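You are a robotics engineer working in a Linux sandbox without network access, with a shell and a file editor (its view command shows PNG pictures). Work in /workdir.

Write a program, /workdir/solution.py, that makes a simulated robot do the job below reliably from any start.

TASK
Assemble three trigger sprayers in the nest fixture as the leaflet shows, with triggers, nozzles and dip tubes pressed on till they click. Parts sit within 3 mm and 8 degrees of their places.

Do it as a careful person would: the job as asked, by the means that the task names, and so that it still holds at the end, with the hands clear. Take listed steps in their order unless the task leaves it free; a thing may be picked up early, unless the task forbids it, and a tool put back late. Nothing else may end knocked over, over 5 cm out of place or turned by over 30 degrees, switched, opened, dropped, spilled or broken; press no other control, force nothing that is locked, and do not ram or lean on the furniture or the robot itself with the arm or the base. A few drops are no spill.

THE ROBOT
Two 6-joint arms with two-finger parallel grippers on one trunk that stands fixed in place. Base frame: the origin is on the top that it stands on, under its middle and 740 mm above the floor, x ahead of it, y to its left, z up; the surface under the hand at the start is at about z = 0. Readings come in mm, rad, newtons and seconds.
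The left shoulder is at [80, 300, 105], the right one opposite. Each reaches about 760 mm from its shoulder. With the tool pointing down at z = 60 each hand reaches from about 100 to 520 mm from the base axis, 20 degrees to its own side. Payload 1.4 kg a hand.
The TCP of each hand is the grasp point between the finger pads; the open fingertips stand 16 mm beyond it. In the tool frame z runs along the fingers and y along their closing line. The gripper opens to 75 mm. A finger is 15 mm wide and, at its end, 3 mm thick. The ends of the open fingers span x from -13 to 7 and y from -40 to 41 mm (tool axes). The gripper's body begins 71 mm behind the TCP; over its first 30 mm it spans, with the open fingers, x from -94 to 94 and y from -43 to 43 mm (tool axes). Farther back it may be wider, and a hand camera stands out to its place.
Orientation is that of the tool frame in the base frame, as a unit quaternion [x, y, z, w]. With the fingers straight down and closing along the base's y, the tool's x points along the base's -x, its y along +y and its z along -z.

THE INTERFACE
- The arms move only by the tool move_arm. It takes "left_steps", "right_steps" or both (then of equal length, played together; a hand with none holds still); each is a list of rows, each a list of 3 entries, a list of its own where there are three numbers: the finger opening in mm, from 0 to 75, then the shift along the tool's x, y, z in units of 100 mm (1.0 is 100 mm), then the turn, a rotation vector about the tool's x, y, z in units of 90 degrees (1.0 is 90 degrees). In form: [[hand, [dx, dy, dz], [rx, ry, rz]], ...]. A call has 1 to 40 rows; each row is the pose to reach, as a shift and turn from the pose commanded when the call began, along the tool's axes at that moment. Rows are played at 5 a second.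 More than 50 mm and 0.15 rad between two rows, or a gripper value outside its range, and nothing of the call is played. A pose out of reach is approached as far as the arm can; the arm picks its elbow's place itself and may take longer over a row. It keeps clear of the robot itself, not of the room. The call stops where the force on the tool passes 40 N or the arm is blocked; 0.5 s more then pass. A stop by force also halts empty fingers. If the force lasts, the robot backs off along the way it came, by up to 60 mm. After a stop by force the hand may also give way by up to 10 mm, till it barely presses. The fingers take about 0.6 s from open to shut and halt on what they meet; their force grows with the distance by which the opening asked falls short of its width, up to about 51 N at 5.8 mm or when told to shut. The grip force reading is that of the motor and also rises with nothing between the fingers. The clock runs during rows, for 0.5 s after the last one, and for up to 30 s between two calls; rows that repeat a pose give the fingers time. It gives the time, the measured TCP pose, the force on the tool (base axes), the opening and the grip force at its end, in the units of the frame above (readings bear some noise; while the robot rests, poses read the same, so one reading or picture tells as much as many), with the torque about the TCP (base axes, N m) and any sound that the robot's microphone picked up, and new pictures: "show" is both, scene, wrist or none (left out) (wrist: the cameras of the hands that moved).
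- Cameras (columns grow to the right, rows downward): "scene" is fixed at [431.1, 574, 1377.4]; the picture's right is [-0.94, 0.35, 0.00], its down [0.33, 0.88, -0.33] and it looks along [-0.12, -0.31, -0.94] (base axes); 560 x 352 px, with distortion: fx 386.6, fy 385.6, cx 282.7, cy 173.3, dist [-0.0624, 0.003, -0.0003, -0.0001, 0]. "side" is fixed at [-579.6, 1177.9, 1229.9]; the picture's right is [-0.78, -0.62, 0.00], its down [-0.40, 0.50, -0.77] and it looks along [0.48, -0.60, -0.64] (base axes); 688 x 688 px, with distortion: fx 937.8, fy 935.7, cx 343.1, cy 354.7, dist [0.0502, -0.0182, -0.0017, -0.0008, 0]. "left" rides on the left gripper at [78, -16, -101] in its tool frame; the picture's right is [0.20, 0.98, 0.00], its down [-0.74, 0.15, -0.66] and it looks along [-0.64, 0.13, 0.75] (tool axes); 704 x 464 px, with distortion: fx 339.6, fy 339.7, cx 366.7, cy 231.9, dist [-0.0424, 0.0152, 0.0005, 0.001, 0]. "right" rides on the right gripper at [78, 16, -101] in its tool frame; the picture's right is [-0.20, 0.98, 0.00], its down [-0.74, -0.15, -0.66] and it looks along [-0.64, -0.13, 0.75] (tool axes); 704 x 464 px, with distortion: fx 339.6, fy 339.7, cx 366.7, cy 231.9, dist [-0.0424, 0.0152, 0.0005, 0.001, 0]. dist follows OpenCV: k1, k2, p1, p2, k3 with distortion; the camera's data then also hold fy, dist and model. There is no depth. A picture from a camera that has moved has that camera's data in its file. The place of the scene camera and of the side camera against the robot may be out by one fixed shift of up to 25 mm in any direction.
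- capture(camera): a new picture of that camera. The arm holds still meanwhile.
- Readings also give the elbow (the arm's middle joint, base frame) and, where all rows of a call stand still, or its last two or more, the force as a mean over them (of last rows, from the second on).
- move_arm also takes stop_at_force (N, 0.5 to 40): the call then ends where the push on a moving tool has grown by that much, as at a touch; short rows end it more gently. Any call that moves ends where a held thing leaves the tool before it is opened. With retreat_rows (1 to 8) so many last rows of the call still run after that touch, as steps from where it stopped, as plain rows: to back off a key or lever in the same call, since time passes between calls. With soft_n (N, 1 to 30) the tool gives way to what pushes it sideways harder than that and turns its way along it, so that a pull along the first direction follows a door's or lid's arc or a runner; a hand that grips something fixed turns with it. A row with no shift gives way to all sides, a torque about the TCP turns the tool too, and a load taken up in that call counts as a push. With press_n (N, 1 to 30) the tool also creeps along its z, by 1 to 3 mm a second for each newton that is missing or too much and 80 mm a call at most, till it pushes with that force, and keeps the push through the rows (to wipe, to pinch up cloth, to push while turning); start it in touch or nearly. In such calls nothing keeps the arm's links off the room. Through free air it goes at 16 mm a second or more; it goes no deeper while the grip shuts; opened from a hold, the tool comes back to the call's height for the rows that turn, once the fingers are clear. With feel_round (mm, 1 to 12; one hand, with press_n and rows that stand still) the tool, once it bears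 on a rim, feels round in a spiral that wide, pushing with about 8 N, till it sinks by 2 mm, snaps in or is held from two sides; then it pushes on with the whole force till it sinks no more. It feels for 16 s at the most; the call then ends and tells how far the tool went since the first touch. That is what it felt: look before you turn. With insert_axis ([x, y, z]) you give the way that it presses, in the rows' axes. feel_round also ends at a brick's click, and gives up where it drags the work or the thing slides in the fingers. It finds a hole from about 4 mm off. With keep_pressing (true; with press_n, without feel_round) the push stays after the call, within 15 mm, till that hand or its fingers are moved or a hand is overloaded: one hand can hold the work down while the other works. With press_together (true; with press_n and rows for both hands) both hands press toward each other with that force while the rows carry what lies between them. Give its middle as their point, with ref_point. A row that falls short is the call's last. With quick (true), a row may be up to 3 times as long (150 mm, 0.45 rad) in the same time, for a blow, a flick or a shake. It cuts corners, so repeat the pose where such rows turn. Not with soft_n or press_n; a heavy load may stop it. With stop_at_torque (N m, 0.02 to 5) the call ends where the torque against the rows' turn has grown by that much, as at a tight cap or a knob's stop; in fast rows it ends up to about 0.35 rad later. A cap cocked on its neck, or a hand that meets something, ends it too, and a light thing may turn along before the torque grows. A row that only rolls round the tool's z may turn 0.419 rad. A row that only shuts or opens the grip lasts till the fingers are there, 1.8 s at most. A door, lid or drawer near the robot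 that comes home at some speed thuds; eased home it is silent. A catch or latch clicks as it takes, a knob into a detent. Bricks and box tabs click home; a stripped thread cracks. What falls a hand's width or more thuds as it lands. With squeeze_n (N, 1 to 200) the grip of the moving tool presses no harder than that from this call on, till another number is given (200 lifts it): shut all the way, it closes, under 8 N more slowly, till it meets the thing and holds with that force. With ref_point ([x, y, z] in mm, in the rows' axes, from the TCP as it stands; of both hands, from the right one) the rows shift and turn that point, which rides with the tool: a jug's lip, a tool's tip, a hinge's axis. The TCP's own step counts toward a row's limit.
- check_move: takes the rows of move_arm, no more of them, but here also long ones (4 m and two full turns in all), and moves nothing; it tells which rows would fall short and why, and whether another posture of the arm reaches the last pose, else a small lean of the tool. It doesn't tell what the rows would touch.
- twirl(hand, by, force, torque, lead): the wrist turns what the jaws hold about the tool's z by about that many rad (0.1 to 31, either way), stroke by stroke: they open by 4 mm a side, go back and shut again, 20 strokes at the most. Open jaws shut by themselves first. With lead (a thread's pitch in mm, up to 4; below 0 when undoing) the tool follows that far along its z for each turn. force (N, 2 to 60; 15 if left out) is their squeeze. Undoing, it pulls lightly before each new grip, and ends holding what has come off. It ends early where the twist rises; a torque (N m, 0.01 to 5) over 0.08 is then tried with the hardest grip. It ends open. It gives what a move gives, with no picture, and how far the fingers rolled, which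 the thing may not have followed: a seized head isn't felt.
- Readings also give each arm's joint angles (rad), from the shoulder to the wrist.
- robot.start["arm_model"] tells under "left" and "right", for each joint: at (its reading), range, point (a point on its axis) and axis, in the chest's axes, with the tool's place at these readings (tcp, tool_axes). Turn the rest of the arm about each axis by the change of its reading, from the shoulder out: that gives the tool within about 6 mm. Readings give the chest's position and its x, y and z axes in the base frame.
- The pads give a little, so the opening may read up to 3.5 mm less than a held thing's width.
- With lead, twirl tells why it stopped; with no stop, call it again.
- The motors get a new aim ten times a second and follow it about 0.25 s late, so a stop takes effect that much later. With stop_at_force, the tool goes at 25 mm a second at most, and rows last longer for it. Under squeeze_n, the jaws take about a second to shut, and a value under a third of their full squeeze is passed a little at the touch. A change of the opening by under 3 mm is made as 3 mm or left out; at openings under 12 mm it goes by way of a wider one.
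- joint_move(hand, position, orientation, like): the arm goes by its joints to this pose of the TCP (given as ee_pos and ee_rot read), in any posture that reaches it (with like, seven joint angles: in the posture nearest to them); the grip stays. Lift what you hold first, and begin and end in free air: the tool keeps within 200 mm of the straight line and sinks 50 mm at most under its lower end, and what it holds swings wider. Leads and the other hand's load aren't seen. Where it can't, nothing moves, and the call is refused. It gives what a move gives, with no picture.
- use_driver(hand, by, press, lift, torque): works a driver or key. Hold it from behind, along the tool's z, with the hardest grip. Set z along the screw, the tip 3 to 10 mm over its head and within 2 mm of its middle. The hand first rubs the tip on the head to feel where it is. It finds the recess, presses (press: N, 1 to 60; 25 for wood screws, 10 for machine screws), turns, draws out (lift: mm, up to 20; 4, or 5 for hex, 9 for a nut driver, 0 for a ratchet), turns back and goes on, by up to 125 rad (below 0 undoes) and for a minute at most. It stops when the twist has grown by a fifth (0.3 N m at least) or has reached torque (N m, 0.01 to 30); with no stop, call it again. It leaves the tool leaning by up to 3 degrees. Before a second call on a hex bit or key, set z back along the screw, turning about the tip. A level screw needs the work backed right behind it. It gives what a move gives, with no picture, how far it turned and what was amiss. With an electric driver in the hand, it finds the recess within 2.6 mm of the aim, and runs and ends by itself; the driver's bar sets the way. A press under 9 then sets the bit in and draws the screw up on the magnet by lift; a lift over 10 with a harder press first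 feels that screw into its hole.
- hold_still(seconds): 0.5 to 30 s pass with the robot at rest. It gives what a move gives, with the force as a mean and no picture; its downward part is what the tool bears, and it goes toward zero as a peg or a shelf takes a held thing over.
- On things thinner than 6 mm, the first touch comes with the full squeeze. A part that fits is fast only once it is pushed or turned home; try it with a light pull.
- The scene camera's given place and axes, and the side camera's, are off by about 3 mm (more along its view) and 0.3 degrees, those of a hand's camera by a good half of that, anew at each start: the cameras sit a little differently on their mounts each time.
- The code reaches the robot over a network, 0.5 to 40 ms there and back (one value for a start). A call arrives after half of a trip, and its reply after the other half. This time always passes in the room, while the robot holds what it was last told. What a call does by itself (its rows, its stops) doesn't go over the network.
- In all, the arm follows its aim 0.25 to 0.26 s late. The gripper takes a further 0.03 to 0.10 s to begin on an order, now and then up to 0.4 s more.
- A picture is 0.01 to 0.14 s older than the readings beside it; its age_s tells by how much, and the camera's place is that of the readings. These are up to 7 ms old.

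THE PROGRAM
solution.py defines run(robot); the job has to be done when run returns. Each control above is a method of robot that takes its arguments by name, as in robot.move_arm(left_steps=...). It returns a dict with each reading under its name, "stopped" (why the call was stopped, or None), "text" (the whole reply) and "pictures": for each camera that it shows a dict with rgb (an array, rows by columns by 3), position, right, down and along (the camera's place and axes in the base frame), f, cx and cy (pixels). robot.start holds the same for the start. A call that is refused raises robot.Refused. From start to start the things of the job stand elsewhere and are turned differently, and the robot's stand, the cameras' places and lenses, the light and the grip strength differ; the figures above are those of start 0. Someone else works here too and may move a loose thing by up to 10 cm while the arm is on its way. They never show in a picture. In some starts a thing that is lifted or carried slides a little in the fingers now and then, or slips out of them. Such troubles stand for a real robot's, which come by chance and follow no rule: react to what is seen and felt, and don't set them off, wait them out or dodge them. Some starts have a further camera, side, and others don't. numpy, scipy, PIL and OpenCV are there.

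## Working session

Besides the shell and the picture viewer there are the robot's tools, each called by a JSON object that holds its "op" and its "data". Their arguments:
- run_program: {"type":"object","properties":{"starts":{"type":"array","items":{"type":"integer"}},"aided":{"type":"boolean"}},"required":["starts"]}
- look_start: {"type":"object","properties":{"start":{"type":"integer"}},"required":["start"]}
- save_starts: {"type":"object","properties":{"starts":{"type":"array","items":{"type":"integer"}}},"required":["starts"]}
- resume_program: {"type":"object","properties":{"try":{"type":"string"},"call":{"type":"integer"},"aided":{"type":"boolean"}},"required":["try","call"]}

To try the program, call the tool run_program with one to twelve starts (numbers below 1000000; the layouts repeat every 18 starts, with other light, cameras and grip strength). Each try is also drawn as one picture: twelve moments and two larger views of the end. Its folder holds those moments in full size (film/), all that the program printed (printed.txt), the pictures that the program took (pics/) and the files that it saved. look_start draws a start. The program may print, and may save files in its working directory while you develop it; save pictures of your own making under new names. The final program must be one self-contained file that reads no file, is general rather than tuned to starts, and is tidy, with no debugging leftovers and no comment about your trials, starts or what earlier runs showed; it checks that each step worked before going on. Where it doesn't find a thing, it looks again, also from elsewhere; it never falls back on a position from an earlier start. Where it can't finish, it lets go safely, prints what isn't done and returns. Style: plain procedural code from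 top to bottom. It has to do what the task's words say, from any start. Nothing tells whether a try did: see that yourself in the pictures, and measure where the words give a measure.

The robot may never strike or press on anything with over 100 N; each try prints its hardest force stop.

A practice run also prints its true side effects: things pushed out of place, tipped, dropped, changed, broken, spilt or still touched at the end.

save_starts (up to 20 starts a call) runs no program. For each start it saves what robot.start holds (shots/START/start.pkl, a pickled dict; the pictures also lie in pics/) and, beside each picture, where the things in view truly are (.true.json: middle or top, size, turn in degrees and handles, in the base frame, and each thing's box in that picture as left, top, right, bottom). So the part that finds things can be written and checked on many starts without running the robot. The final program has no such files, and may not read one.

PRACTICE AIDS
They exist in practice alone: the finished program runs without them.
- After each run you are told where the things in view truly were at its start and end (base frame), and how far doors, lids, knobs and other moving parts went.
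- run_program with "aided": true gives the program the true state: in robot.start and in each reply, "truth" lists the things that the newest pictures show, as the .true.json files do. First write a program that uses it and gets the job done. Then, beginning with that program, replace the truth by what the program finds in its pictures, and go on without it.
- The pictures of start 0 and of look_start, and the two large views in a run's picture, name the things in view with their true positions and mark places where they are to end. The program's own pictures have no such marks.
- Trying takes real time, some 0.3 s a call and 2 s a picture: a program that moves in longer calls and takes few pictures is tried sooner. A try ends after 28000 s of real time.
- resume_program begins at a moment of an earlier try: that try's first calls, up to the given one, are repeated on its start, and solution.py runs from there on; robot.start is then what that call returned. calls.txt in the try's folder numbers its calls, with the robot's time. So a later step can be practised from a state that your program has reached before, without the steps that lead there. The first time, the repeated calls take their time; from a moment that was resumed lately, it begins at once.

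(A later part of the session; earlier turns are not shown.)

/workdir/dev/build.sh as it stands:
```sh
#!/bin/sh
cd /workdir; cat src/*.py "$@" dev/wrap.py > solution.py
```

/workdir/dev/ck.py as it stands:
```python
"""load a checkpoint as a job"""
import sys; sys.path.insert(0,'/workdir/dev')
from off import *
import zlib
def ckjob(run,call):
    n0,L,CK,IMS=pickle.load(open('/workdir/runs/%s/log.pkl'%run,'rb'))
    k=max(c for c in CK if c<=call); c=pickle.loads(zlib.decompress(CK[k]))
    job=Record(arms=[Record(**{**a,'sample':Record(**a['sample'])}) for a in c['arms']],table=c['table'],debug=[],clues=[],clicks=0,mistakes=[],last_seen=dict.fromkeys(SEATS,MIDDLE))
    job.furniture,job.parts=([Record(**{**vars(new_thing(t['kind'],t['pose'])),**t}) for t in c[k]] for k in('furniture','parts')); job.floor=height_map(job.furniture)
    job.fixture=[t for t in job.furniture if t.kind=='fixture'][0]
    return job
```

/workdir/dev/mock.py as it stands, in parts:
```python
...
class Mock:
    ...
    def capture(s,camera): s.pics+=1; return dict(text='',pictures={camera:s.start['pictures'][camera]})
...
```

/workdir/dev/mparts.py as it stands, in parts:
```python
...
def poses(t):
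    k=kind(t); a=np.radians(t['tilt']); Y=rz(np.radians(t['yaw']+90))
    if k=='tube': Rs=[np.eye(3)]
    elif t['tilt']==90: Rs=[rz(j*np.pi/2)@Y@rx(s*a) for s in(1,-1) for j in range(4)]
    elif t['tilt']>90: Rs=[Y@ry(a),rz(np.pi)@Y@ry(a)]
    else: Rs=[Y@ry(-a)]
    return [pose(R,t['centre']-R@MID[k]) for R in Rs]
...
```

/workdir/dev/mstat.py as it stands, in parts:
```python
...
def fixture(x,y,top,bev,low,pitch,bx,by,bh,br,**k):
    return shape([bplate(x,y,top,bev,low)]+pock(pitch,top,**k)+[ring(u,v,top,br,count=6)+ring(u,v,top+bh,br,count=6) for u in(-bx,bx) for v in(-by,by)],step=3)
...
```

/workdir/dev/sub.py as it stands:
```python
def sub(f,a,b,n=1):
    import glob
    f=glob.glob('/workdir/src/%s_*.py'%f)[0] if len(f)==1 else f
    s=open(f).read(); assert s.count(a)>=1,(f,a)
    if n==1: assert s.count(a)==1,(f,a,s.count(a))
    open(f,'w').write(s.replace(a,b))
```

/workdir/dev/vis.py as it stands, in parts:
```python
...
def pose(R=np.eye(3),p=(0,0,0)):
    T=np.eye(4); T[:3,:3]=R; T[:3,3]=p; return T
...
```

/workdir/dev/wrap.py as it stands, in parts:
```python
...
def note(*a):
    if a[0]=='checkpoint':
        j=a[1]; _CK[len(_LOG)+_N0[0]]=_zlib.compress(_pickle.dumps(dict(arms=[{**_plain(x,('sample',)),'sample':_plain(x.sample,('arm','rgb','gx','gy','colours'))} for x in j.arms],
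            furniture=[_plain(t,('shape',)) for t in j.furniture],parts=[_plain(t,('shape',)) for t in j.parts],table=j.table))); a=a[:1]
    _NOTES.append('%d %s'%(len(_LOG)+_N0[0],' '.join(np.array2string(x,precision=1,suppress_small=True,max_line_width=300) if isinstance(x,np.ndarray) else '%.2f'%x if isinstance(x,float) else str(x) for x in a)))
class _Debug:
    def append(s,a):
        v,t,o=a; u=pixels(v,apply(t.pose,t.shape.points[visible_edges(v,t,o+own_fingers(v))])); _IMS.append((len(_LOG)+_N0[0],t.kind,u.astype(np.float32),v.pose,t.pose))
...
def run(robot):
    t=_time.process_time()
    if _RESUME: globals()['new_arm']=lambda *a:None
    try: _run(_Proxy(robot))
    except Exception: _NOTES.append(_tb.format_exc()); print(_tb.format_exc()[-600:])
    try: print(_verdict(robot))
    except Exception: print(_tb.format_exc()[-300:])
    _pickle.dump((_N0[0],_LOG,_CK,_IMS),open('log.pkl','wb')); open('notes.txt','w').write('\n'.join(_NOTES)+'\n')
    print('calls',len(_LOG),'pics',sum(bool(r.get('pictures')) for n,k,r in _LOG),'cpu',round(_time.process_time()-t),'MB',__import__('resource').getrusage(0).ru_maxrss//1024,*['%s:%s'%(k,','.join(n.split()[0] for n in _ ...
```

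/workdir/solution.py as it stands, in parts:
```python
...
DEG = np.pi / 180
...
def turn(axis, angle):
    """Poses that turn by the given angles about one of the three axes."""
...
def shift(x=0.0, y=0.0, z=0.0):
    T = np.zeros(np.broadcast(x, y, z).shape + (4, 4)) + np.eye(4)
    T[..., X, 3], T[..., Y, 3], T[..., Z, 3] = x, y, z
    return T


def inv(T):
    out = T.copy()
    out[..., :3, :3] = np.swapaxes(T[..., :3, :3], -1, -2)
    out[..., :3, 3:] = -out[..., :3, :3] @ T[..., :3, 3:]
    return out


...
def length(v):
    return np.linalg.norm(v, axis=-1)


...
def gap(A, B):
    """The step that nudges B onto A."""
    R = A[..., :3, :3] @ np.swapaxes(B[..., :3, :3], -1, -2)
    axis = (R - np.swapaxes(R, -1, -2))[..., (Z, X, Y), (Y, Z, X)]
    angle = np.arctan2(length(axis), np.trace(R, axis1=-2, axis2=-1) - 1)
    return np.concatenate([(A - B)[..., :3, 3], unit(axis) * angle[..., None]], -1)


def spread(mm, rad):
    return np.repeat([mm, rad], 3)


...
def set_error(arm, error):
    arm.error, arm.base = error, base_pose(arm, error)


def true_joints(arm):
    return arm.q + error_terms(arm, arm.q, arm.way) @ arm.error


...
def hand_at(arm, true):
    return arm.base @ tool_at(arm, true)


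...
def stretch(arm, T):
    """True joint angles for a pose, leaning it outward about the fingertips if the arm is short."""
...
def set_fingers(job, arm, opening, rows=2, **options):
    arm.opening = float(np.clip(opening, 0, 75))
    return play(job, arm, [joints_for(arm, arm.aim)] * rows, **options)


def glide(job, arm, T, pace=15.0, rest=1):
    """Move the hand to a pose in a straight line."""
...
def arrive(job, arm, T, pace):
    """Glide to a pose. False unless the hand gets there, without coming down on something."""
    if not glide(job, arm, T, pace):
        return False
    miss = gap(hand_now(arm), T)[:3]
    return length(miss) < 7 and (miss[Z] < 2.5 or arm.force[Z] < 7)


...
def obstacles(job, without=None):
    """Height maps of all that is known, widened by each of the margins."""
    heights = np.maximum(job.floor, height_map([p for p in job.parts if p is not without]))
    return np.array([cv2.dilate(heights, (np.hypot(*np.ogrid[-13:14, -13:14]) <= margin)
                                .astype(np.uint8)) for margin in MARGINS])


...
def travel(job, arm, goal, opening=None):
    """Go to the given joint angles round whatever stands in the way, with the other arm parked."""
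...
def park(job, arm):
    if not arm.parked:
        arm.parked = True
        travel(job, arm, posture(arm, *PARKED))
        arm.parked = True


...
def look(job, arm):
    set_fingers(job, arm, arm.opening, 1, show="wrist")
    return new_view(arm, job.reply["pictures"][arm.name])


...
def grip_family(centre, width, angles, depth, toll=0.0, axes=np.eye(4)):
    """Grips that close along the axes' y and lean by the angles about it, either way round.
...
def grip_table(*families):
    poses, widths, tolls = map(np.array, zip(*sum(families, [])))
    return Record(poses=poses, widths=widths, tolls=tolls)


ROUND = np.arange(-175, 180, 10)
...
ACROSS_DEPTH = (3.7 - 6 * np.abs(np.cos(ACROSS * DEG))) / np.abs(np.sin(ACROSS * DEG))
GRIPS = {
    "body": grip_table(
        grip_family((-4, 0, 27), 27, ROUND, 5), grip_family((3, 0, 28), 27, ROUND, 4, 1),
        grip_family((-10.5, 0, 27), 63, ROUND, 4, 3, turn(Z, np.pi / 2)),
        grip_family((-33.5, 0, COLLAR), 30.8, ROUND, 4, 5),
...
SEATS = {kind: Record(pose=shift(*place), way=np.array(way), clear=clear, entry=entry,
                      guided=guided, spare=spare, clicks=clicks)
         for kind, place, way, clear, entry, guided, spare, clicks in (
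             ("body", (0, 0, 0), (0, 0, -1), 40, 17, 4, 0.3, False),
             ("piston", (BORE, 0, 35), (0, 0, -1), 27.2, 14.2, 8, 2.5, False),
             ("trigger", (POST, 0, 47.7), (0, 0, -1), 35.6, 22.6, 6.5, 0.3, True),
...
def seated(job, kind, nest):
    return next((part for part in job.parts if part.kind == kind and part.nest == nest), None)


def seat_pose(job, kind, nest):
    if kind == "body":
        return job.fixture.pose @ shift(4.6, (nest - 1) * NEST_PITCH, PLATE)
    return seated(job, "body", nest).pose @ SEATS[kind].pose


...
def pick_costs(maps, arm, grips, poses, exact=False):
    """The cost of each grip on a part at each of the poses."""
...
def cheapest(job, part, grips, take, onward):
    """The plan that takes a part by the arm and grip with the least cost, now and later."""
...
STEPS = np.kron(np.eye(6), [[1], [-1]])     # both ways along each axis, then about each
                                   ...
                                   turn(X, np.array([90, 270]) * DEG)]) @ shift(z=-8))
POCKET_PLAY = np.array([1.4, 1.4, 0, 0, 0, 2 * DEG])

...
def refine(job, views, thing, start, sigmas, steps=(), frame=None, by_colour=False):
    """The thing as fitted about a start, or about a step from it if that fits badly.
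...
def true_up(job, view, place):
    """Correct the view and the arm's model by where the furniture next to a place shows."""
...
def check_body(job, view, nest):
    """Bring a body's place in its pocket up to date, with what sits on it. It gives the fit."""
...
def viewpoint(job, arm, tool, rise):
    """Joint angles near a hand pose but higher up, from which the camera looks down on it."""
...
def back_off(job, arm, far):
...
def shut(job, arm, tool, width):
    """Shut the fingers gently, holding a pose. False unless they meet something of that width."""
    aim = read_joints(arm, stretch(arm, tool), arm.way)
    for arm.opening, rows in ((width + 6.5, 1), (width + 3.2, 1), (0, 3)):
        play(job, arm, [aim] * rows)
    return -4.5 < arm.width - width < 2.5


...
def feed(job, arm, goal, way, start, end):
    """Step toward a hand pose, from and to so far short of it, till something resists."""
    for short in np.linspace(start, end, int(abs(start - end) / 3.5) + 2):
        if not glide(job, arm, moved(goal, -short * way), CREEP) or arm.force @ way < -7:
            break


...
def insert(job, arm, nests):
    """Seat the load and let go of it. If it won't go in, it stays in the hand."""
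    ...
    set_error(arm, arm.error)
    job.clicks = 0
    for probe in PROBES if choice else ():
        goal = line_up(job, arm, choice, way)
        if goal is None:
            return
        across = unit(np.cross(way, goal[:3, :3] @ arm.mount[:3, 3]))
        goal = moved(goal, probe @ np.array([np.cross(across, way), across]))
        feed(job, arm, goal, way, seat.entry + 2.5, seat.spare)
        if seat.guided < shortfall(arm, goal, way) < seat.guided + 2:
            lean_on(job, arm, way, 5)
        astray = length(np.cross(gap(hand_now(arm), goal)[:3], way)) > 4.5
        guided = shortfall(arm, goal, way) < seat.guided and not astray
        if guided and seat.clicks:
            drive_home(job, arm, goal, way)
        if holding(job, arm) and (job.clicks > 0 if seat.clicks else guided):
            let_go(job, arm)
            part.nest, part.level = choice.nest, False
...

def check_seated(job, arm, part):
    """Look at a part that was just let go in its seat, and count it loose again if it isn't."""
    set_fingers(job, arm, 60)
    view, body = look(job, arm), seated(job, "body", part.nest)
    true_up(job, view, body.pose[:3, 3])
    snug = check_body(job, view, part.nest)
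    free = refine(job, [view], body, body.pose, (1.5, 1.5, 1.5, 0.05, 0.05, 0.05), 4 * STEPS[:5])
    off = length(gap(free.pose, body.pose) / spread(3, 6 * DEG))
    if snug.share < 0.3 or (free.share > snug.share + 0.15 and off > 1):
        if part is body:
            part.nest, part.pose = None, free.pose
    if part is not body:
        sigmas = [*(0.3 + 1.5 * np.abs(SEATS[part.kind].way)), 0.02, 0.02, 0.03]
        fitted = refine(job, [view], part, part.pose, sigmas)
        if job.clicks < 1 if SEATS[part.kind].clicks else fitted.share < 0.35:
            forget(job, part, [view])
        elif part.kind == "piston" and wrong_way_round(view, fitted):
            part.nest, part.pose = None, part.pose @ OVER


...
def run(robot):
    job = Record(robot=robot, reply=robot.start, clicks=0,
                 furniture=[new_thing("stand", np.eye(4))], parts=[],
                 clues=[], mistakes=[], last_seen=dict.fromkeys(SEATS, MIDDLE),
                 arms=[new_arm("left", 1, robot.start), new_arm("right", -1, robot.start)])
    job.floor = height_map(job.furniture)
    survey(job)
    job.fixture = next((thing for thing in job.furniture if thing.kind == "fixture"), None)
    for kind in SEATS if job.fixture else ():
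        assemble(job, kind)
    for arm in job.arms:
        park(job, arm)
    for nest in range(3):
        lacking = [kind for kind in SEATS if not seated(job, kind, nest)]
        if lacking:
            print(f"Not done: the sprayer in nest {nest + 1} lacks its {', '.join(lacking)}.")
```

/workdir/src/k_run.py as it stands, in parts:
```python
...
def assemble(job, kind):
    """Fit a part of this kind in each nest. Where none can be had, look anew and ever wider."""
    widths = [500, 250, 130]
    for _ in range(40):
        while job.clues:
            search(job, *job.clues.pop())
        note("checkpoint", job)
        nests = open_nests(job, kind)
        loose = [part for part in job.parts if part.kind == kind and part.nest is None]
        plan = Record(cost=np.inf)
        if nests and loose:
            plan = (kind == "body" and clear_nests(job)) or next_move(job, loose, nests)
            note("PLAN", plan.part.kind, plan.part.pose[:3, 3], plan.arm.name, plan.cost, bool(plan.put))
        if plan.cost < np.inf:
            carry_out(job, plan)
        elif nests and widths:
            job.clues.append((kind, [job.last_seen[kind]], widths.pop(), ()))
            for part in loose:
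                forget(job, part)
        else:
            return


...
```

```bash
cd /workdir && cat src/h_survey.py; python3 - <<'EOF'
import cv2,glob,os,numpy as np
F=sorted((f for f in glob.glob('runs/036_start212/pics/*.png') if not os.path.basename(f).startswith('000')),key=lambda f:int(os.path.basename(f).split('_')[0]))
ims=[]
for k,c in ((-11,(310,320)),(-3,(190,300)),(-1,(190,330))):
    im=cv2.imread(F[k])[::-1,::-1].copy(); print(F[k])
    ims.append(cv2.resize(((cv2.getRectSubPix(im,(240,240),c)/255.)**.6*255).astype(np.uint8),(520,520),interpolation=cv2.INTER_CUBIC))
cv2.imwrite('view/a.png',np.hstack(ims))
EOF
```

```text
# ---------------------------------------------------------------- looking round

SWEEP = ([(swing, 260, 135, 0, 0, 75) for swing in (50, 20, -10, -35, -60)]
         + [(swing, 270, 150, 8, roll, opening) for swing, roll, opening in
            ((-55, -50, 45), (-30, 50, 45), (-15, -70, 15), (10, 70, 15), (35, -50, 30))])
OUTLOOKS = [(swing, out, up, lean, roll) for swing in range(-90, 131, 20)
            for out, up, lean in ((150, 130, -20), (190, 135, -25), (200, 160, 0), (280, 110, -12),
                                  (330, 135, 3), (400, 115, 5), (470, 125, 18), (520, 120, 28))
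            for roll in (-100, -50, 0, 50, 100)]
MIDDLE = (250, 150, 0)          # of the table in front of the robot
FURNITURE = ("leaflet", "parts tray", "fixture", "rack", "body tray")


def look(job, arm):
    set_fingers(job, arm, arm.opening, 1, show="wrist")
    return new_view(arm, job.reply["pictures"][arm.name])


def search_area(job, places, size):
    """Points over the table, each with a wish to see it that fades away from the places."""
    points = table_grid(20).reshape(-1, 3)
    points[:, Z] = job.floor[cells_of(points)] + 8.0
    shoulder = np.hypot(points[:, X] - 60, np.abs(points[:, Y]) - 300)
    points = points[(points[:, Z] < 64) & (shoulder < 680) & (shoulder > 70)]
    far = length(points[:, None] - places).min(1)
    return Record(points=points, wish=1 / (1 + (far / size) ** 4))


def coverage(area, view, known=()):
    """How surely a view shows each point of the area, past the known things."""
    shown = np.clip(1.6 * view_weight(view, area.points), 0, 0.85)
    shown[shown > 0] *= unhidden(view, area.points[shown > 0], known)
    return shown


def mark_seen(job, area, view):
    area.wish *= 1 - coverage(area, view, job.furniture + job.parts)


def look_further(job, area):
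    """Take the picture that shows most of what is still to be seen."""
    maps, known = np.maximum(obstacles(job), 80), job.furniture + job.parts
    options = []
    for arm in job.arms:
        q = np.array([posture(arm, *outlook) for outlook in OUTLOOKS])
        q = q[leeway(arm, q) > 0.08]
        for goal in q[headroom(maps, arm, q, 75)[:, -1] > 5]:
            view = Record(**{**vars(arm.sample), "pose": hand_at(arm, goal) @ arm.mount})
            wish = area.wish / (3000 + np.abs(goal - arm.q) @ LEVERS + 600 * arm.parked)
            options.append(Record(arm=arm, goal=goal, view=view, wish=wish))
    options.sort(key=lambda option: -coverage(area, option.view) @ option.wish)
    best = max(options[:12], key=lambda option: coverage(area, option.view, known) @ option.wish)
    area.wish *= 1 - 0.4 * coverage(area, best.view)
    travel(job, best.arm, best.goal, 75)
    view = look(job, best.arm)
    mark_seen(job, area, view)
    return view


def take_stock(job, views, fresh):
    """Find what isn't known yet, and calibrate the arms on all that is."""
    count = len(job.furniture)
    for kind in FURNITURE:
        if all(thing.kind != kind for thing in job.furniture):
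            job.furniture += filter(None, [find_furniture(views, job.furniture, kind)])
    fixed = [thing for thing in job.furniture if thing.kind in FURNITURE[1:]]
    scopes = (14, 9, 6, 3.5, 2.5, 2) if len(job.furniture) > count else (6, 3.5, 2)
    adjust(views, fixed + job.parts, scopes, job.furniture, job.arms)
    if len(job.furniture) > count:
        leaflet = [thing for thing in job.furniture if thing.kind == "leaflet"]
        adjust(views, leaflet, (14, 8, 5), job.furniture, steady=True)
    job.floor, job.table = height_map(job.furniture), table_top(views)
    for kind in RESTS:
        find_parts(job, views, kind, fresh, LIKELY)
    adjust(views, fixed + job.parts, (3.5, 2.5, 2), job.furniture, job.arms)
    job.floor = height_map(job.furniture)


def survey(job):
    """Sweep both cameras over the table, then look further until everything is found."""
    for arm in job.arms:
        follow(job, arm, [posture(arm, 0, 260, 150, 5), posture(arm, *PARKED)], rest=0)
        arm.parked = True
    views = []
    for arm in job.arms:
        own = []
        for *outlook, opening in SWEEP:
            travel(job, arm, posture(arm, *outlook), opening)
            own.append(look(job, arm))
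        fit_mount(arm, own[::2])
        rough_calibration(arm, own)
        arm.sample = own[0]
        views += own
    take_stock(job, views, len(views))
    area = search_area(job, [MIDDLE], 520)
    for view in views:
        mark_seen(job, area, view)
    for _ in range(6):
        note("stock", [t.kind for t in job.furniture], [missing(job, kind) for kind in RESTS])
        if len(job.furniture) > len(FURNITURE) and not any(missing(job, kind) for kind in RESTS):
            break
        views += [look_further(job, area) for _ in range(4)]
        take_stock(job, views, 4)


def search(job, kind, places, size, views):
    """Look for the missing parts of a kind, near the places first.

    A sure find ends it at once; the doubtful ones get their turn after every four looks.
    """
    views, area = list(views), search_area(job, places, size)
    for view in views:
        mark_seen(job, area, view)
    for count in range(21):
        if count and missing(job, kind):
            views.append(look_further(job, area))
        if count % 4:
            find_parts(job, views, kind, 1, SURE)
        elif views:
            find_parts(job, views, kind, len(views), SURE - 0.03 * count)
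runs/036_start212/pics/579_left.png
runs/036_start212/pics/614_left.png
runs/036_start212/pics/632_left.png
```

View /workdir/view/a.png

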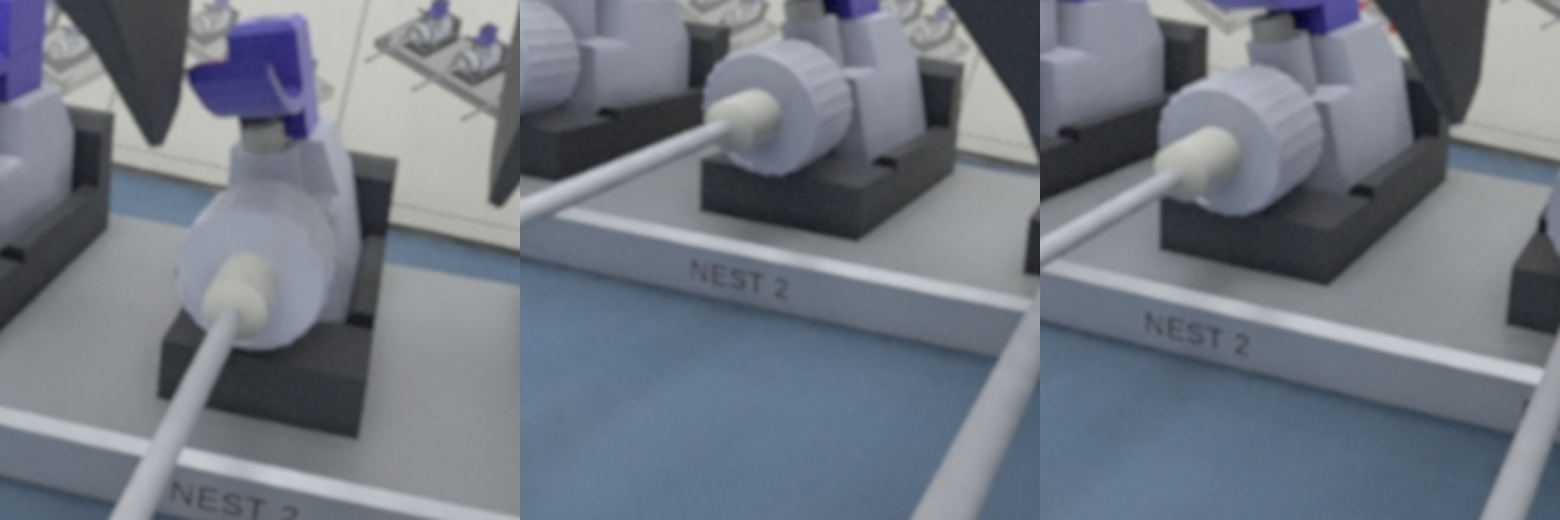

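```bash
cd /workdir && sed -n 86,105p src/b_models.py; sed -n 153,199p src/b_models.py; grep -n "def edge_share" -A16 src/d_see.py; ls runs | grep -E "_start(14|32|50|68|86|104|122|140|158|176|194|212)$"
```

```text
NEST_PITCH, PLATE = 85.0, 16.0


def pockets(pitch, floor):
    solids = []
    for y in (-pitch, 0, pitch):
        near, far = y - 21.55, y + 21.55
        solids += [box(-34.4, -15.8, near, far, floor, floor + 14),
                   box(27.2, 36, near, far, floor, floor + 33.7)
                   + rect(30.2, 36, near, far, floor + 37.7)]
        solids += [box(-15.8, 27.2, y + s * 14.63, y + s * 21.55, floor, floor + 14.8)
                   + rect(-15.8, 27.2, y + s * 16.6, y + s * 21.55, floor + 16.8) for s in (-1, 1)]
    return solids


def plate(x, y, top, bevel):
    return (box(-x, x, -y, y, bevel, top - bevel)
            + box(bevel - x, x - bevel, bevel - y, y - bevel, 0, top))

POST, BORE, COLLAR = 3.57, -14.46, 30.0     # a body's x of post and bore, and z of its collar


def body_shape():
    solids = [rect(-10.9, 16.3, -10, 10, 0) + rect(-11.9, 17.3, -13.5, 13.5, 4)
              + box(-18, 20.96, -13.5, 13.5, 7.5, 33.7),
              rect(-6.1, 20.96, -13.5, 13.5, 33.7) + rect(-5.2, 17.07, -11.57, 11.57, 46.9),
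              square(POST, 0, 4.95, 46.9) + square(POST, 0, 4.95, 58.3)
              + square(POST, 0, 3.56, 59.8),
              lathe(Z, POST, 0, (59.8, 3.6), (68.3, 3.6), (70.25, 2.55)),
              lathe(Z, BORE, 0, (33.7, 7.22), (49.15, 7.22)),
              lathe(X, 0, COLLAR, (-41.9, 14.0), (-41.1, 15.42), (-25.35, 15.42))]
    return shape(solids, [(ring(BORE, 0, 49.15, 5.02), (0, 0, 1), 1),
                          (ring(-41.9, 0, COLLAR, 3.6, X), (-1, 0, 0), 1)],
                 bulk=[box(-25.35, -18, -5.5, 5.5, 23, 35)])


def piston_shape():
    return shape([lathe(Z, 0, 0, (0, 3.3), (1.6, 4.9), (19.2, 4.9), (20, 4.15))],
                 [(ring(0, 0, 20.3, 2, count=12), (0, 0, 1), 1)], 1.0)


def trigger_shape():
    ribs = [[(x, y, z) for y in (-8.33, 8.33) for z in heights] for x, heights in zip(
        np.linspace(-8.33, -37.55, 5),
        ((8.3, 12.28), (8.66, 11.5), (10.34, 13.5), (14.5, 17.7), (21.4, 25)))]
    hub = square(0, 0, 8.33, 0) + square(0, 0, 8.33, 12.28)
    return shape([hub] + [a + b for a, b in zip(ribs, ribs[1:])],
                 [(square(0, 0, 5.22, 12.28), (0, 0, 1), 0), (square(0, 0, 6.4, 0), (0, 0, -1), 0)],
                 1.2)


def nozzle_shape():
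    return shape([square(0, 0, 8.5, 0) + square(0, 0, 8.5, 13.14) + square(0, 0, 6.6, 15.63)],
                 [(ring(0, 0, 15.7, 2.96), (0, 0, 1), -1),
                  (square(0, 0, 4.8, 0), (0, 0, -1), 1)], 1.0)


def tube_shape():
    return shape([lathe(X, 0, 0, (-108.5, 1.0), (-106, 2.03), (-21.3, 2.03)),
                  lathe(X, 0, 0, (-21.3, 3.0), (-19.8, 5.98), (-8.5, 5.98)),
                  lathe(X, 0, 0, (-8.5, 3.2), (-1.2, 3.2), (0, 2.2))], most=24)


VIOLET = ("trigger", "nozzle")
TRAYS = ("parts tray", "rack", "body tray")
CLEAR_ROWS = 0.78               # the gripper's body fills a hand picture below this share
297:def edge_share(views, thing, others=()):
298-    """The share of the thing's visible edges that the pictures bear out, and how many show."""
299-    hits = total = 0.0
300-    for found in all_edges(views, [thing], others, 1.5):
301-        hits += found.span @ (np.abs(found.offsets).min(1) < 0.9)
302-        total += found.span.sum()
303-    return hits / max(total, 1e-9), total
304-
305-
306-# ---------------------------------------------------------------- calibration
307-
308-def fit_mount(arm, views):
309-    """Find how the camera sits on the hand from the outlines of its own fingers."""
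310-    given = arm.mount
311-    firm = np.diag(spread(4, 0.003) ** -2.0)
312-    for scope in (14, 9, 5, 3, 2):
313-        edges = []
012_start140
021_start86
028_start158
031_start176
035_start194
036_start212
```

```bash
cd /workdir/dev && cat > p.py <<'EOF'
from sub import sub
sub('i','''GRIPS = {
    "body": grip_table(
        grip_family((-4, 0, 27), 27, ROUND, 5), grip_family((3, 0, 28), 27, ROUND, 4, 1),
''','''FLANKS = grip_family((-4, 0, 27), 27, ROUND, 5) + grip_family((3, 0, 28), 27, ROUND, 4, 1)
GRIPS = {
    "body": grip_table(
        FLANKS,
''')
sub('j','''        feed(job, arm, goal, way, seat.entry + 2.5, seat.spare)
''','''        job.shaken.add(choice.nest)
        feed(job, arm, goal, way, seat.entry + 2.5, seat.spare)
''')
sub('j','''def check_seated(job, arm, part):
    """Look at a part that was just let go in its seat, and count it loose again if it isn't."""
    set_fingers(job, arm, 60)
    view, body = look(job, arm), seated(job, "body", part.nest)
    true_up(job, view, body.pose[:3, 3])
    snug = check_body(job, view, part.nest)
    free = refine(job, [view], body, body.pose, (1.5, 1.5, 1.5, 0.05, 0.05, 0.05), 4 * STEPS[:5])
    off = length(gap(free.pose, body.pose) / spread(3, 6 * DEG))
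    note("body", snug.share, free.share, off)
    if snug.share < 0.3 or (free.share > snug.share + 0.15 and off > 1):
        note("BODY OFF")
        if part is body:
            part.nest, part.pose = None, free.pose
    if part is not body:
''','''def stray_pose(job, view, nest):
    """The pose of the nest's body if it doesn't sit squarely in its pocket, else None."""
    body = seated(job, "body", nest)
    true_up(job, view, body.pose[:3, 3])
    snug = check_body(job, view, nest)
    free = refine(job, [view], body, body.pose, (1.5, 1.5, 1.5, 0.05, 0.05, 0.05), COCKED)
    off = length(gap(free.pose, body.pose) / spread(3, 6 * DEG))
    note("body", snug.share, free.share, off, gap(free.pose, body.pose) / spread(1, DEG))
    return free.pose if snug.share < 0.3 or (free.share > snug.share + 0.15 and off > 1) else None


def settle(job, nest):
    """Look whether a body sits squarely. If not, right it between the fingers and look again."""
    body, grips = seated(job, "body", nest), grip_table(FLANKS)
    for tries_left in (2, 1, 0) if body else ():
        take = np.array([pick_costs(obstacles(job, body), arm, grips, body.pose[None])
                         for arm in job.arms])
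        plan = cheapest(job, body, grips, take, np.zeros((2, 1)))
        arm, tool = plan.arm, shift(z=3) @ seat_pose(job, "body", nest) @ plan.grip
        set_error(arm, arm.error)
        if np.isinf(plan.cost) or not travel(job, arm, viewpoint(job, arm, tool, 75), 75):
            break
        if stray_pose(job, look(job, arm), nest) is None:
            return True
        note("SETTLE", nest, plan.cost)
        if tries_left:
            if (travel(job, arm, stretch(arm, shift(z=28) @ tool), 65) and arrive(job, arm, tool, 4)
                    and shut(job, arm, tool, plan.width)):
                feed(job, arm, tool, np.array([0, 0, -1]), -1.5, -3)
            set_fingers(job, arm, 65)
            back_off(job, arm, 28)
    return False


def check_seated(job, arm, part):
    """Look at a part that was just let go in its seat, and count it loose again if it isn't."""
    set_fingers(job, arm, 60)
    view = look(job, arm)
    stray = stray_pose(job, view, part.nest)
    if stray is None:
        job.shaken.discard(part.nest)
    elif part.kind == "body":
        note("BODY OFF")
        part.nest, part.pose = None, stray
    if part.kind != "body":
''')
sub('j','''POCKET_PLAY =''','''COCKED = np.vstack([0.2 * STEPS[6:8] + 1.5 * STEPS[:2] + 2 * STEPS[4],      # a body, in its pocket
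                    0.12 * STEPS[8:10] + 2 * STEPS[4], 4 * STEPS[:5]])
POCKET_PLAY =''')
sub('k','''        note("checkpoint", job)
''','''        while job.shaken:
            settle(job, job.shaken.pop())
        note("checkpoint", job)
''')
sub('k','''                 clues=[], mistakes=[], last_seen''','''                 clues=[], shaken=set(), mistakes=[], last_seen''')
sub('k','''    for arm in job.arms:
        park(job, arm)
    for nest in range(3):
        lacking = [kind for kind in SEATS if not seated(job, kind, nest)]
        if lacking:
            print(f"Not done: the sprayer in nest {nest + 1} lacks its {', '.join(lacking)}.")
''','''    for nest in range(3):
        lacking = [kind for kind in SEATS if not seated(job, kind, nest)]
        if lacking:
            print(f"Not done: the sprayer in nest {3 - nest} lacks its {', '.join(lacking)}.")
        elif not settle(job, nest):
            print(f"Not done: the sprayer in nest {3 - nest} isn't seen to sit squarely.")
    for arm in job.arms:
        park(job, arm)
''')
sub('/workdir/dev/wrap.py',"'DROPPED',","'DROPPED','TILTED','SETTLE',")
sub('/workdir/dev/ck.py',"clues=[],","clues=[],shaken=set(),")
EOF
python3 p.py
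cat > x_tilt.py <<'EOF'


# ---- practice only: cock a body in its pocket, to exercise the recovery
_check_seated = check_seated
_T = Record(rng=None)
def check_seated(job, arm, part):
    if _T.rng is None: _T.rng = np.random.default_rng(int(job.robot.start['pictures']['left']['rgb'].sum()))
    if part.kind == 'tube' or part.kind != 'body' and _T.rng.random() < 0.2:
        back = true_joints(arm); body, grips = seated(job, "body", part.nest), grip_table(FLANKS)
        c = pick_costs(obstacles(job, body), arm, grips, body.pose[None])[0]
        if np.isfinite(c.min()):
            tool = shift(z=3) @ body.pose @ grips.poses[c.argmin()]
            if travel(job, arm, stretch(arm, shift(z=28) @ tool), 50) and arrive(job, arm, tool, 4) and shut(job, arm, tool, 27):
                F = body.pose @ shift(z=9); roll = _T.rng.choice([-1, 1]) * _T.rng.uniform(13, 19); up = _T.rng.uniform(2, 5); pitch = _T.rng.uniform(0, 5)
                glide(job, arm, shift(z=up) @ tool, 3)
                glide(job, arm, shift(z=up) @ F @ turn(X, roll * DEG) @ turn(Y, pitch * DEG) @ inv(F) @ tool, 6)
                set_fingers(job, arm, 65, 3); back_off(job, arm, 65)
                travel(job, arm, stretch(arm, shift(z=45) @ hand_at(arm, back)), 70); glide(job, arm, hand_at(arm, back), 10)
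                t = min((t for t in job.robot.capture(camera=arm.name)['truth'] if 'body' in t['name']), key=lambda t: abs(t['centre'][1] - body.pose[1, 3]))
                note('TILTED', part.kind, roll, up, pitch, 'truth', t['tilt'], t['centre'])
    _check_seated(job, arm, part)
EOF
cd ..; grep -n "nest + 1" src/*.py; grep -n -A12 "def find_furniture" src/*.py | head -40; dev/build.sh dev/x_tilt.py; python3 -c "import ast;ast.parse(open('solution.py').read())"; python3 - <<'EOF'
import sys; sys.path.insert(0,'dev')
from ck import *
for r in ('035_start194','035_start185','035_start186','035_start187'):
    job=ckjob(r,9999); print(r,job.fixture.pose[:3].round(2).tolist())
    for nest in range(3):
        body, grips = seated(job, "body", nest), grip_table(FLANKS)
        take = np.array([pick_costs(obstacles(job, body), arm, grips, body.pose[None]) for arm in job.arms])
        plan = cheapest(job, body, grips, take, np.zeros((2, 1))); print(nest,body.pose[:3,3],plan.arm.name,plan.cost,plan.grip[:3,2])
EOF
```

```text
src/f_find.py:48:def find_furniture(views, known, kind):
src/f_find.py-49-    """Look for a tray, the fixture or the leaflet; None if the pictures don't show it."""
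src/f_find.py-50-    grid = table_grid(4, 3.0)
src/f_find.py-51-    bare, filled = np.zeros((2, *grid.shape[:2]))
src/f_find.py-52-    for view in views:
src/f_find.py-53-        spots = pixels(view, grid)
src/f_find.py-54-        weight = view_weight(view, grid) ** 3 * ~value_at(silhouette(view, known, 3), spots)
src/f_find.py-55-        solid = value_at(view.colours["light" if kind == "leaflet" else "solid"], spots) / 255
src/f_find.py-56-        bare, filled = bare + 2 * weight * (1 - solid), filled + weight * solid
src/f_find.py-57-    ground = (filled - bare) / (filled + bare + 1e-3)
src/f_find.py-58-    yaws = np.arange(-39, 40, 3) * DEG
src/f_find.py-59-    scores = np.array([footprint_scores(ground, kind, yaw, 4) for yaw in yaws])
src/f_find.py-60-    for _ in range(3):
035_start194 [[1.0, -0.0, -0.0, 426.68], [0.0, 1.0, 0.0, 99.95], [0.0, -0.0, 1.0, 0.01]]
0 [431.89  14.34  16.01] left 0.7215715669427024 [ 0.26  0.   -0.97]
1 [431.7   99.09  16.01] left 0.6317201710785727 [ 0.26  0.   -0.97]
2 [431.94 184.34  16.01] left 0.5555556881542166 [ 0.26  0.   -0.97]
035_start185 [[1.0, -0.0, -0.0, 426.52], [0.0, 1.0, -0.0, 299.67], [0.0, 0.0, 1.0, 0.01]]
0 [431.85 213.79  16.01] left 0.5333227412670537 [ 0.26  0.   -0.97]
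1 [431.72 299.48  16.01] left 0.507552733692788 [ 0.26  0.   -0.97]
2 [431.61 384.02  16.01] left 0.5338003418493555 [ 0.26  0.   -0.97]
035_start186 [[1.0, 0.0, -0.0, 427.08], [-0.0, 1.0, -0.0, 200.37], [0.0, 0.0, 1.0, 0.01]]
0 [432.03 115.25  16.01] left 0.6168633089180068 [ 0.26  0.   -0.97]
1 [432.09 199.26  16.01] left 0.546670887412945 [ 0.26  0.   -0.97]
2 [432.22 284.73  16.01] left 0.5128017433871728 [ 0.26  0.   -0.97]
035_start187 [[1.0, 0.0, -0.0, 426.34], [-0.0, 1.0, 0.0, 99.54], [0.0, -0.0, 1.0, 0.01]]
0 [431.55  14.78  16.01] left 0.7060317538916897 [ 0.26  0.   -0.97]
1 [431.52  99.12  16.01] left 0.617333893314009 [ 0.26  0.   -0.97]
2 [431.29 184.46  16.01] left 0.5448497608795858 [ 0.26  0.   -0.97]
```

```bash
cd /workdir && grep -c "def settle" src/j_act.py solution.py; grep -c "TILTED" solution.py; ls runs | tail -2; grep -n "width / 3" src/i_plan.py
```

```text
src/j_act.py:1
solution.py:1
2
036_start77780
036_start999981
65:            toll = max(6, width / 3) + abs(slide) + np.ptp(y[near]) - width + 15 * skew / width
```

{"op": "run_program", "data": {"starts": [212,31415,218,219], "aided": true}}

```text
start 212: the program ran to its end; ended at 1048 s after 669 calls; force stops 0; side effects: none; picture: runs/037_start212/film.png
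truly, at the start (base frame, mm): sprayer body middle [285.0, 450.0, 35.0], turned -56.0 degrees; pump piston middle [183.0, -238.0, 10.0], turned -73.0 degrees; sprayer body middle [471.0, 539.0, 35.0], turned 89.0 degrees; pump piston middle [275.0, -335.0, 10.0], turned 172.0 degrees; sprayer body middle [269.0, 557.0, 35.0], turned 40.0 degrees; pump piston middle [326.0, -52.0, 10.0], turned -120.0 degrees; blue trigger middle [274.0, 180.0, 7.0], turned -128.0 degrees; blue nozzle middle [110.0, -145.0, 8.0], turned -158.0 degrees; dip tube middle [285.0, 384.0, 20.0], turned -90.0 degrees; blue trigger middle [238.0, 90.0, 7.0], turned -179.0 degrees; blue nozzle middle [335.0, 114.0, 8.0], turned 126.0 degrees; dip tube middle [285.0, 336.0, 20.0], turned -90.0 degrees; blue trigger middle [318.0, 50.0, 7.0], turned 175.0 degrees; blue nozzle middle [151.0, 96.0, 8.0], turned -119.0 degrees; dip tube middle [285.0, 288.0, 20.0], turned -90.0 degrees; leaflet middle [630.0, 96.0, 133.0], turned -96.0 degrees
truly, at the end (base frame, mm): sprayer body middle [422.0, 184.0, 51.0], turned -90.0 degrees; pump piston middle [417.0, 99.0, 61.0], turned -1.0 degrees; sprayer body middle [421.0, 15.0, 51.0], turned -90.0 degrees; pump piston middle [416.0, 15.0, 61.0], turned -150.0 degrees; sprayer body middle [422.0, 100.0, 51.0], turned -90.0 degrees; pump piston middle [417.0, 184.0, 61.0], turned -60.0 degrees; blue trigger middle [420.0, 185.0, 76.0], turned -90.0 degrees; blue nozzle middle [434.0, 15.0, 84.0], turned 0.0 degrees; dip tube middle [344.0, 14.0, 45.0], turned -90.0 degrees; blue trigger middle [420.0, 100.0, 76.0], turned -91.0 degrees; blue nozzle middle [435.0, 100.0, 84.0], turned 179.0 degrees; dip tube middle [344.0, 100.0, 45.0], turned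 -92.0 degrees; blue trigger middle [419.0, 15.0, 76.0], turned -90.0 degrees; blue nozzle middle [435.0, 185.0, 84.0], turned -90.0 degrees; dip tube middle [344.0, 184.0, 45.0], turned -90.0 degrees
VERDICT OK ['0.53', '0.51', '0.51']
calls 668 pics 139 cpu 70 MB 327 TILTED:281,398,469,531,596,659 RETRY:370

start 31415: the program ran to its end; ended at 1179 s after 735 calls; force stops 0; side effects: none; picture: runs/037_start31415/film.png
truly, at the start (base frame, mm): sprayer body middle [370.0, 694.0, 34.0], turned 99.0 degrees; pump piston middle [285.0, 356.0, 10.0], turned -92.0 degrees; sprayer body middle [564.0, 571.0, 32.0], turned 177.0 degrees; pump piston middle [485.0, 130.0, 10.0], turned -118.0 degrees; sprayer body middle [167.0, 312.0, 35.0], turned -147.0 degrees; pump piston middle [327.0, 193.0, 10.0], turned -133.0 degrees; blue trigger middle [106.0, -22.0, 7.0], turned 116.0 degrees; dip tube middle [285.0, 584.0, 20.0], turned -90.0 degrees; blue trigger middle [561.0, 6.0, 7.0], turned 36.0 degrees; blue nozzle middle [289.0, -198.0, 8.0], turned 114.0 degrees; dip tube middle [285.0, 536.0, 20.0], turned -90.0 degrees; blue trigger middle [352.0, 263.0, 11.0], turned 75.0 degrees; blue nozzle middle [246.0, 74.0, 16.0], turned -132.0 degrees; dip tube middle [285.0, 488.0, 20.0], turned -90.0 degrees; leaflet middle [639.0, 280.0, 133.0], turned -87.0 degrees
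truly, at the end (base frame, mm): sprayer body middle [422.0, 214.0, 51.0], turned -90.0 degrees; pump piston middle [417.0, 385.0, 61.0], turned -105.0 degrees; sprayer body middle [421.0, 385.0, 51.0], turned -91.0 degrees; pump piston middle [417.0, 215.0, 61.0], turned -91.0 degrees; sprayer body middle [422.0, 300.0, 51.0], turned -90.0 degrees; pump piston middle [417.0, 301.0, 61.0], turned -118.0 degrees; blue trigger middle [420.0, 300.0, 76.0], turned -90.0 degrees; blue nozzle middle [435.0, 300.0, 84.0], turned -91.0 degrees; dip tube middle [344.0, 300.0, 45.0], turned -90.0 degrees; blue trigger middle [420.0, 385.0, 76.0], turned -90.0 degrees; blue nozzle middle [434.0, 385.0, 84.0], turned 179.0 degrees; dip tube middle [344.0, 386.0, 45.0], turned -91.0 degrees; blue trigger middle [420.0, 214.0, 76.0], turned -90.0 degrees; blue nozzle middle [435.0, 214.0, 84.0], turned -90.0 degrees; dip tube middle [344.0, 214.0, 45.0], turned -90.0 degrees
VERDICT OK ['0.52', '0.51', '0.52']
calls 734 pics 157 cpu 120 MB 332 TILTED:391,596,661,725 FORGET:84,112

start 218: the program ran to its end; ended at 1360 s after 848 calls; force stops 0; side effects: none; picture: runs/037_start218/film.png
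truly, at the start (base frame, mm): sprayer body middle [166.0, 508.0, 35.0], turned -42.0 degrees; pump piston middle [465.0, -107.0, 10.0], turned 174.0 degrees; sprayer body middle [230.0, 282.0, 35.0], turned 20.0 degrees; pump piston middle [181.0, 151.0, 10.0], turned 118.0 degrees; sprayer body middle [306.0, 611.0, 35.0], turned 151.0 degrees; pump piston middle [495.0, 35.0, 10.0], turned -114.0 degrees; blue trigger middle [534.0, -183.0, 7.0], turned 23.0 degrees; blue nozzle middle [254.0, -221.0, 8.0], turned -73.0 degrees; dip tube middle [285.0, 484.0, 20.0], turned -90.0 degrees; blue trigger middle [496.0, 113.0, 7.0], turned 23.0 degrees; blue nozzle middle [315.0, -113.0, 16.0], turned -35.0 degrees; dip tube middle [285.0, 436.0, 20.0], turned -90.0 degrees; blue trigger middle [93.0, -134.0, 7.0], turned -107.0 degrees; blue nozzle middle [281.0, -158.0, 16.0], turned 136.0 degrees; dip tube middle [285.0, 388.0, 20.0], turned -90.0 degrees; leaflet middle [645.0, 150.0, 133.0], turned -94.0 degrees
truly, at the end (base frame, mm): sprayer body middle [422.0, 285.0, 51.0], turned -90.0 degrees; sprayer body middle [421.0, 200.0, 51.0], turned -90.0 degrees; pump piston middle [417.0, 115.0, 61.0], turned 121.0 degrees; sprayer body middle [421.0, 115.0, 51.0], turned -90.0 degrees; pump piston middle [416.0, 200.0, 61.0], turned -119.0 degrees; blue trigger middle [420.0, 285.0, 76.0], turned -90.0 degrees; blue nozzle middle [434.0, 115.0, 84.0], turned -90.0 degrees; dip tube middle [344.0, 114.0, 45.0], turned -90.0 degrees; blue trigger middle [420.0, 115.0, 76.0], turned -90.0 degrees; blue nozzle middle [435.0, 285.0, 84.0], turned 0.0 degrees; dip tube middle [344.0, 285.0, 45.0], turned -90.0 degrees; blue trigger middle [420.0, 200.0, 76.0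], turned -90.0 degrees; blue nozzle middle [434.0, 200.0, 84.0], turned 180.0 degrees; dip tube middle [344.0, 199.0, 45.0], turned -89.0 degrees
VERDICT OK ['0.50', '0.52', '0.49']
calls 847 pics 173 cpu 98 MB 332 TILTED:224,389,713,776,838 FORGET:323,435,515 RETRY:171,502,683 PUT ASIDE:404,503 MAKE ROOM:391 WEDGED:682 REGRIP:488 STOP:322

start 219: the program ran to its end; ended at 968 s after 619 calls; force stops 0; side effects: none; picture: runs/037_start219/film.png
truly, at the start (base frame, mm): sprayer body middle [124.0, 488.0, 35.0], turned -101.0 degrees; pump piston middle [298.0, -135.0, 18.0], turned 49.0 degrees; sprayer body middle [186.0, 158.0, 32.0], turned -72.0 degrees; pump piston middle [122.0, -103.0, 10.0], turned -11.0 degrees; sprayer body middle [294.0, 78.0, 35.0], turned 132.0 degrees; pump piston middle [270.0, 203.0, 10.0], turned -162.0 degrees; blue trigger middle [349.0, -198.0, 15.0], turned 154.0 degrees; blue nozzle middle [64.0, 56.0, 8.0], turned -105.0 degrees; dip tube middle [235.0, 434.0, 20.0], turned -90.0 degrees; blue trigger middle [141.0, -8.0, 7.0], turned 102.0 degrees; blue nozzle middle [259.0, -139.0, 16.0], turned 90.0 degrees; dip tube middle [235.0, 386.0, 20.0], turned -90.0 degrees; blue trigger middle [312.0, -71.0, 15.0], turned -178.0 degrees; blue nozzle middle [217.0, 37.0, 8.0], turned -54.0 degrees; dip tube middle [235.0, 338.0, 20.0], turned -90.0 degrees; leaflet middle [568.0, 174.0, 133.0], turned -81.0 degrees
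truly, at the end (base frame, mm): sprayer body middle [372.0, 235.0, 51.0], turned -89.0 degrees; pump piston middle [366.0, 66.0, 61.0], turned 13.0 degrees; sprayer body middle [371.0, 65.0, 51.0], turned -90.0 degrees; pump piston middle [367.0, 235.0, 61.0], turned 80.0 degrees; sprayer body middle [371.0, 150.0, 51.0], turned -90.0 degrees; pump piston middle [366.0, 150.0, 61.0], turned -175.0 degrees; blue trigger middle [369.0, 65.0, 76.0], turned -90.0 degrees; blue nozzle middle [384.0, 149.0, 84.0], turned 179.0 degrees; dip tube middle [294.0, 150.0, 45.0], turned -90.0 degrees; blue trigger middle [369.0, 150.0, 76.0], turned -92.0 degrees; blue nozzle middle [384.0, 65.0, 84.0], turned 180.0 degrees; dip tube middle [294.0, 234.0, 45.0], turned -89.0 degrees; blue trigger middle [370.0, 235.0, 76.0], turned -89.0 degrees; blue nozzle middle [385.0, 235.0, 84.0], turned 0.0 degrees; dip tube middle [293.0, 65.0, 45.0], turned -90.0 degrees
VERDICT OK ['0.50', '0.49', '0.48']
calls 618 pics 129 cpu 54 MB 328 TILTED:169,480,544,609
```

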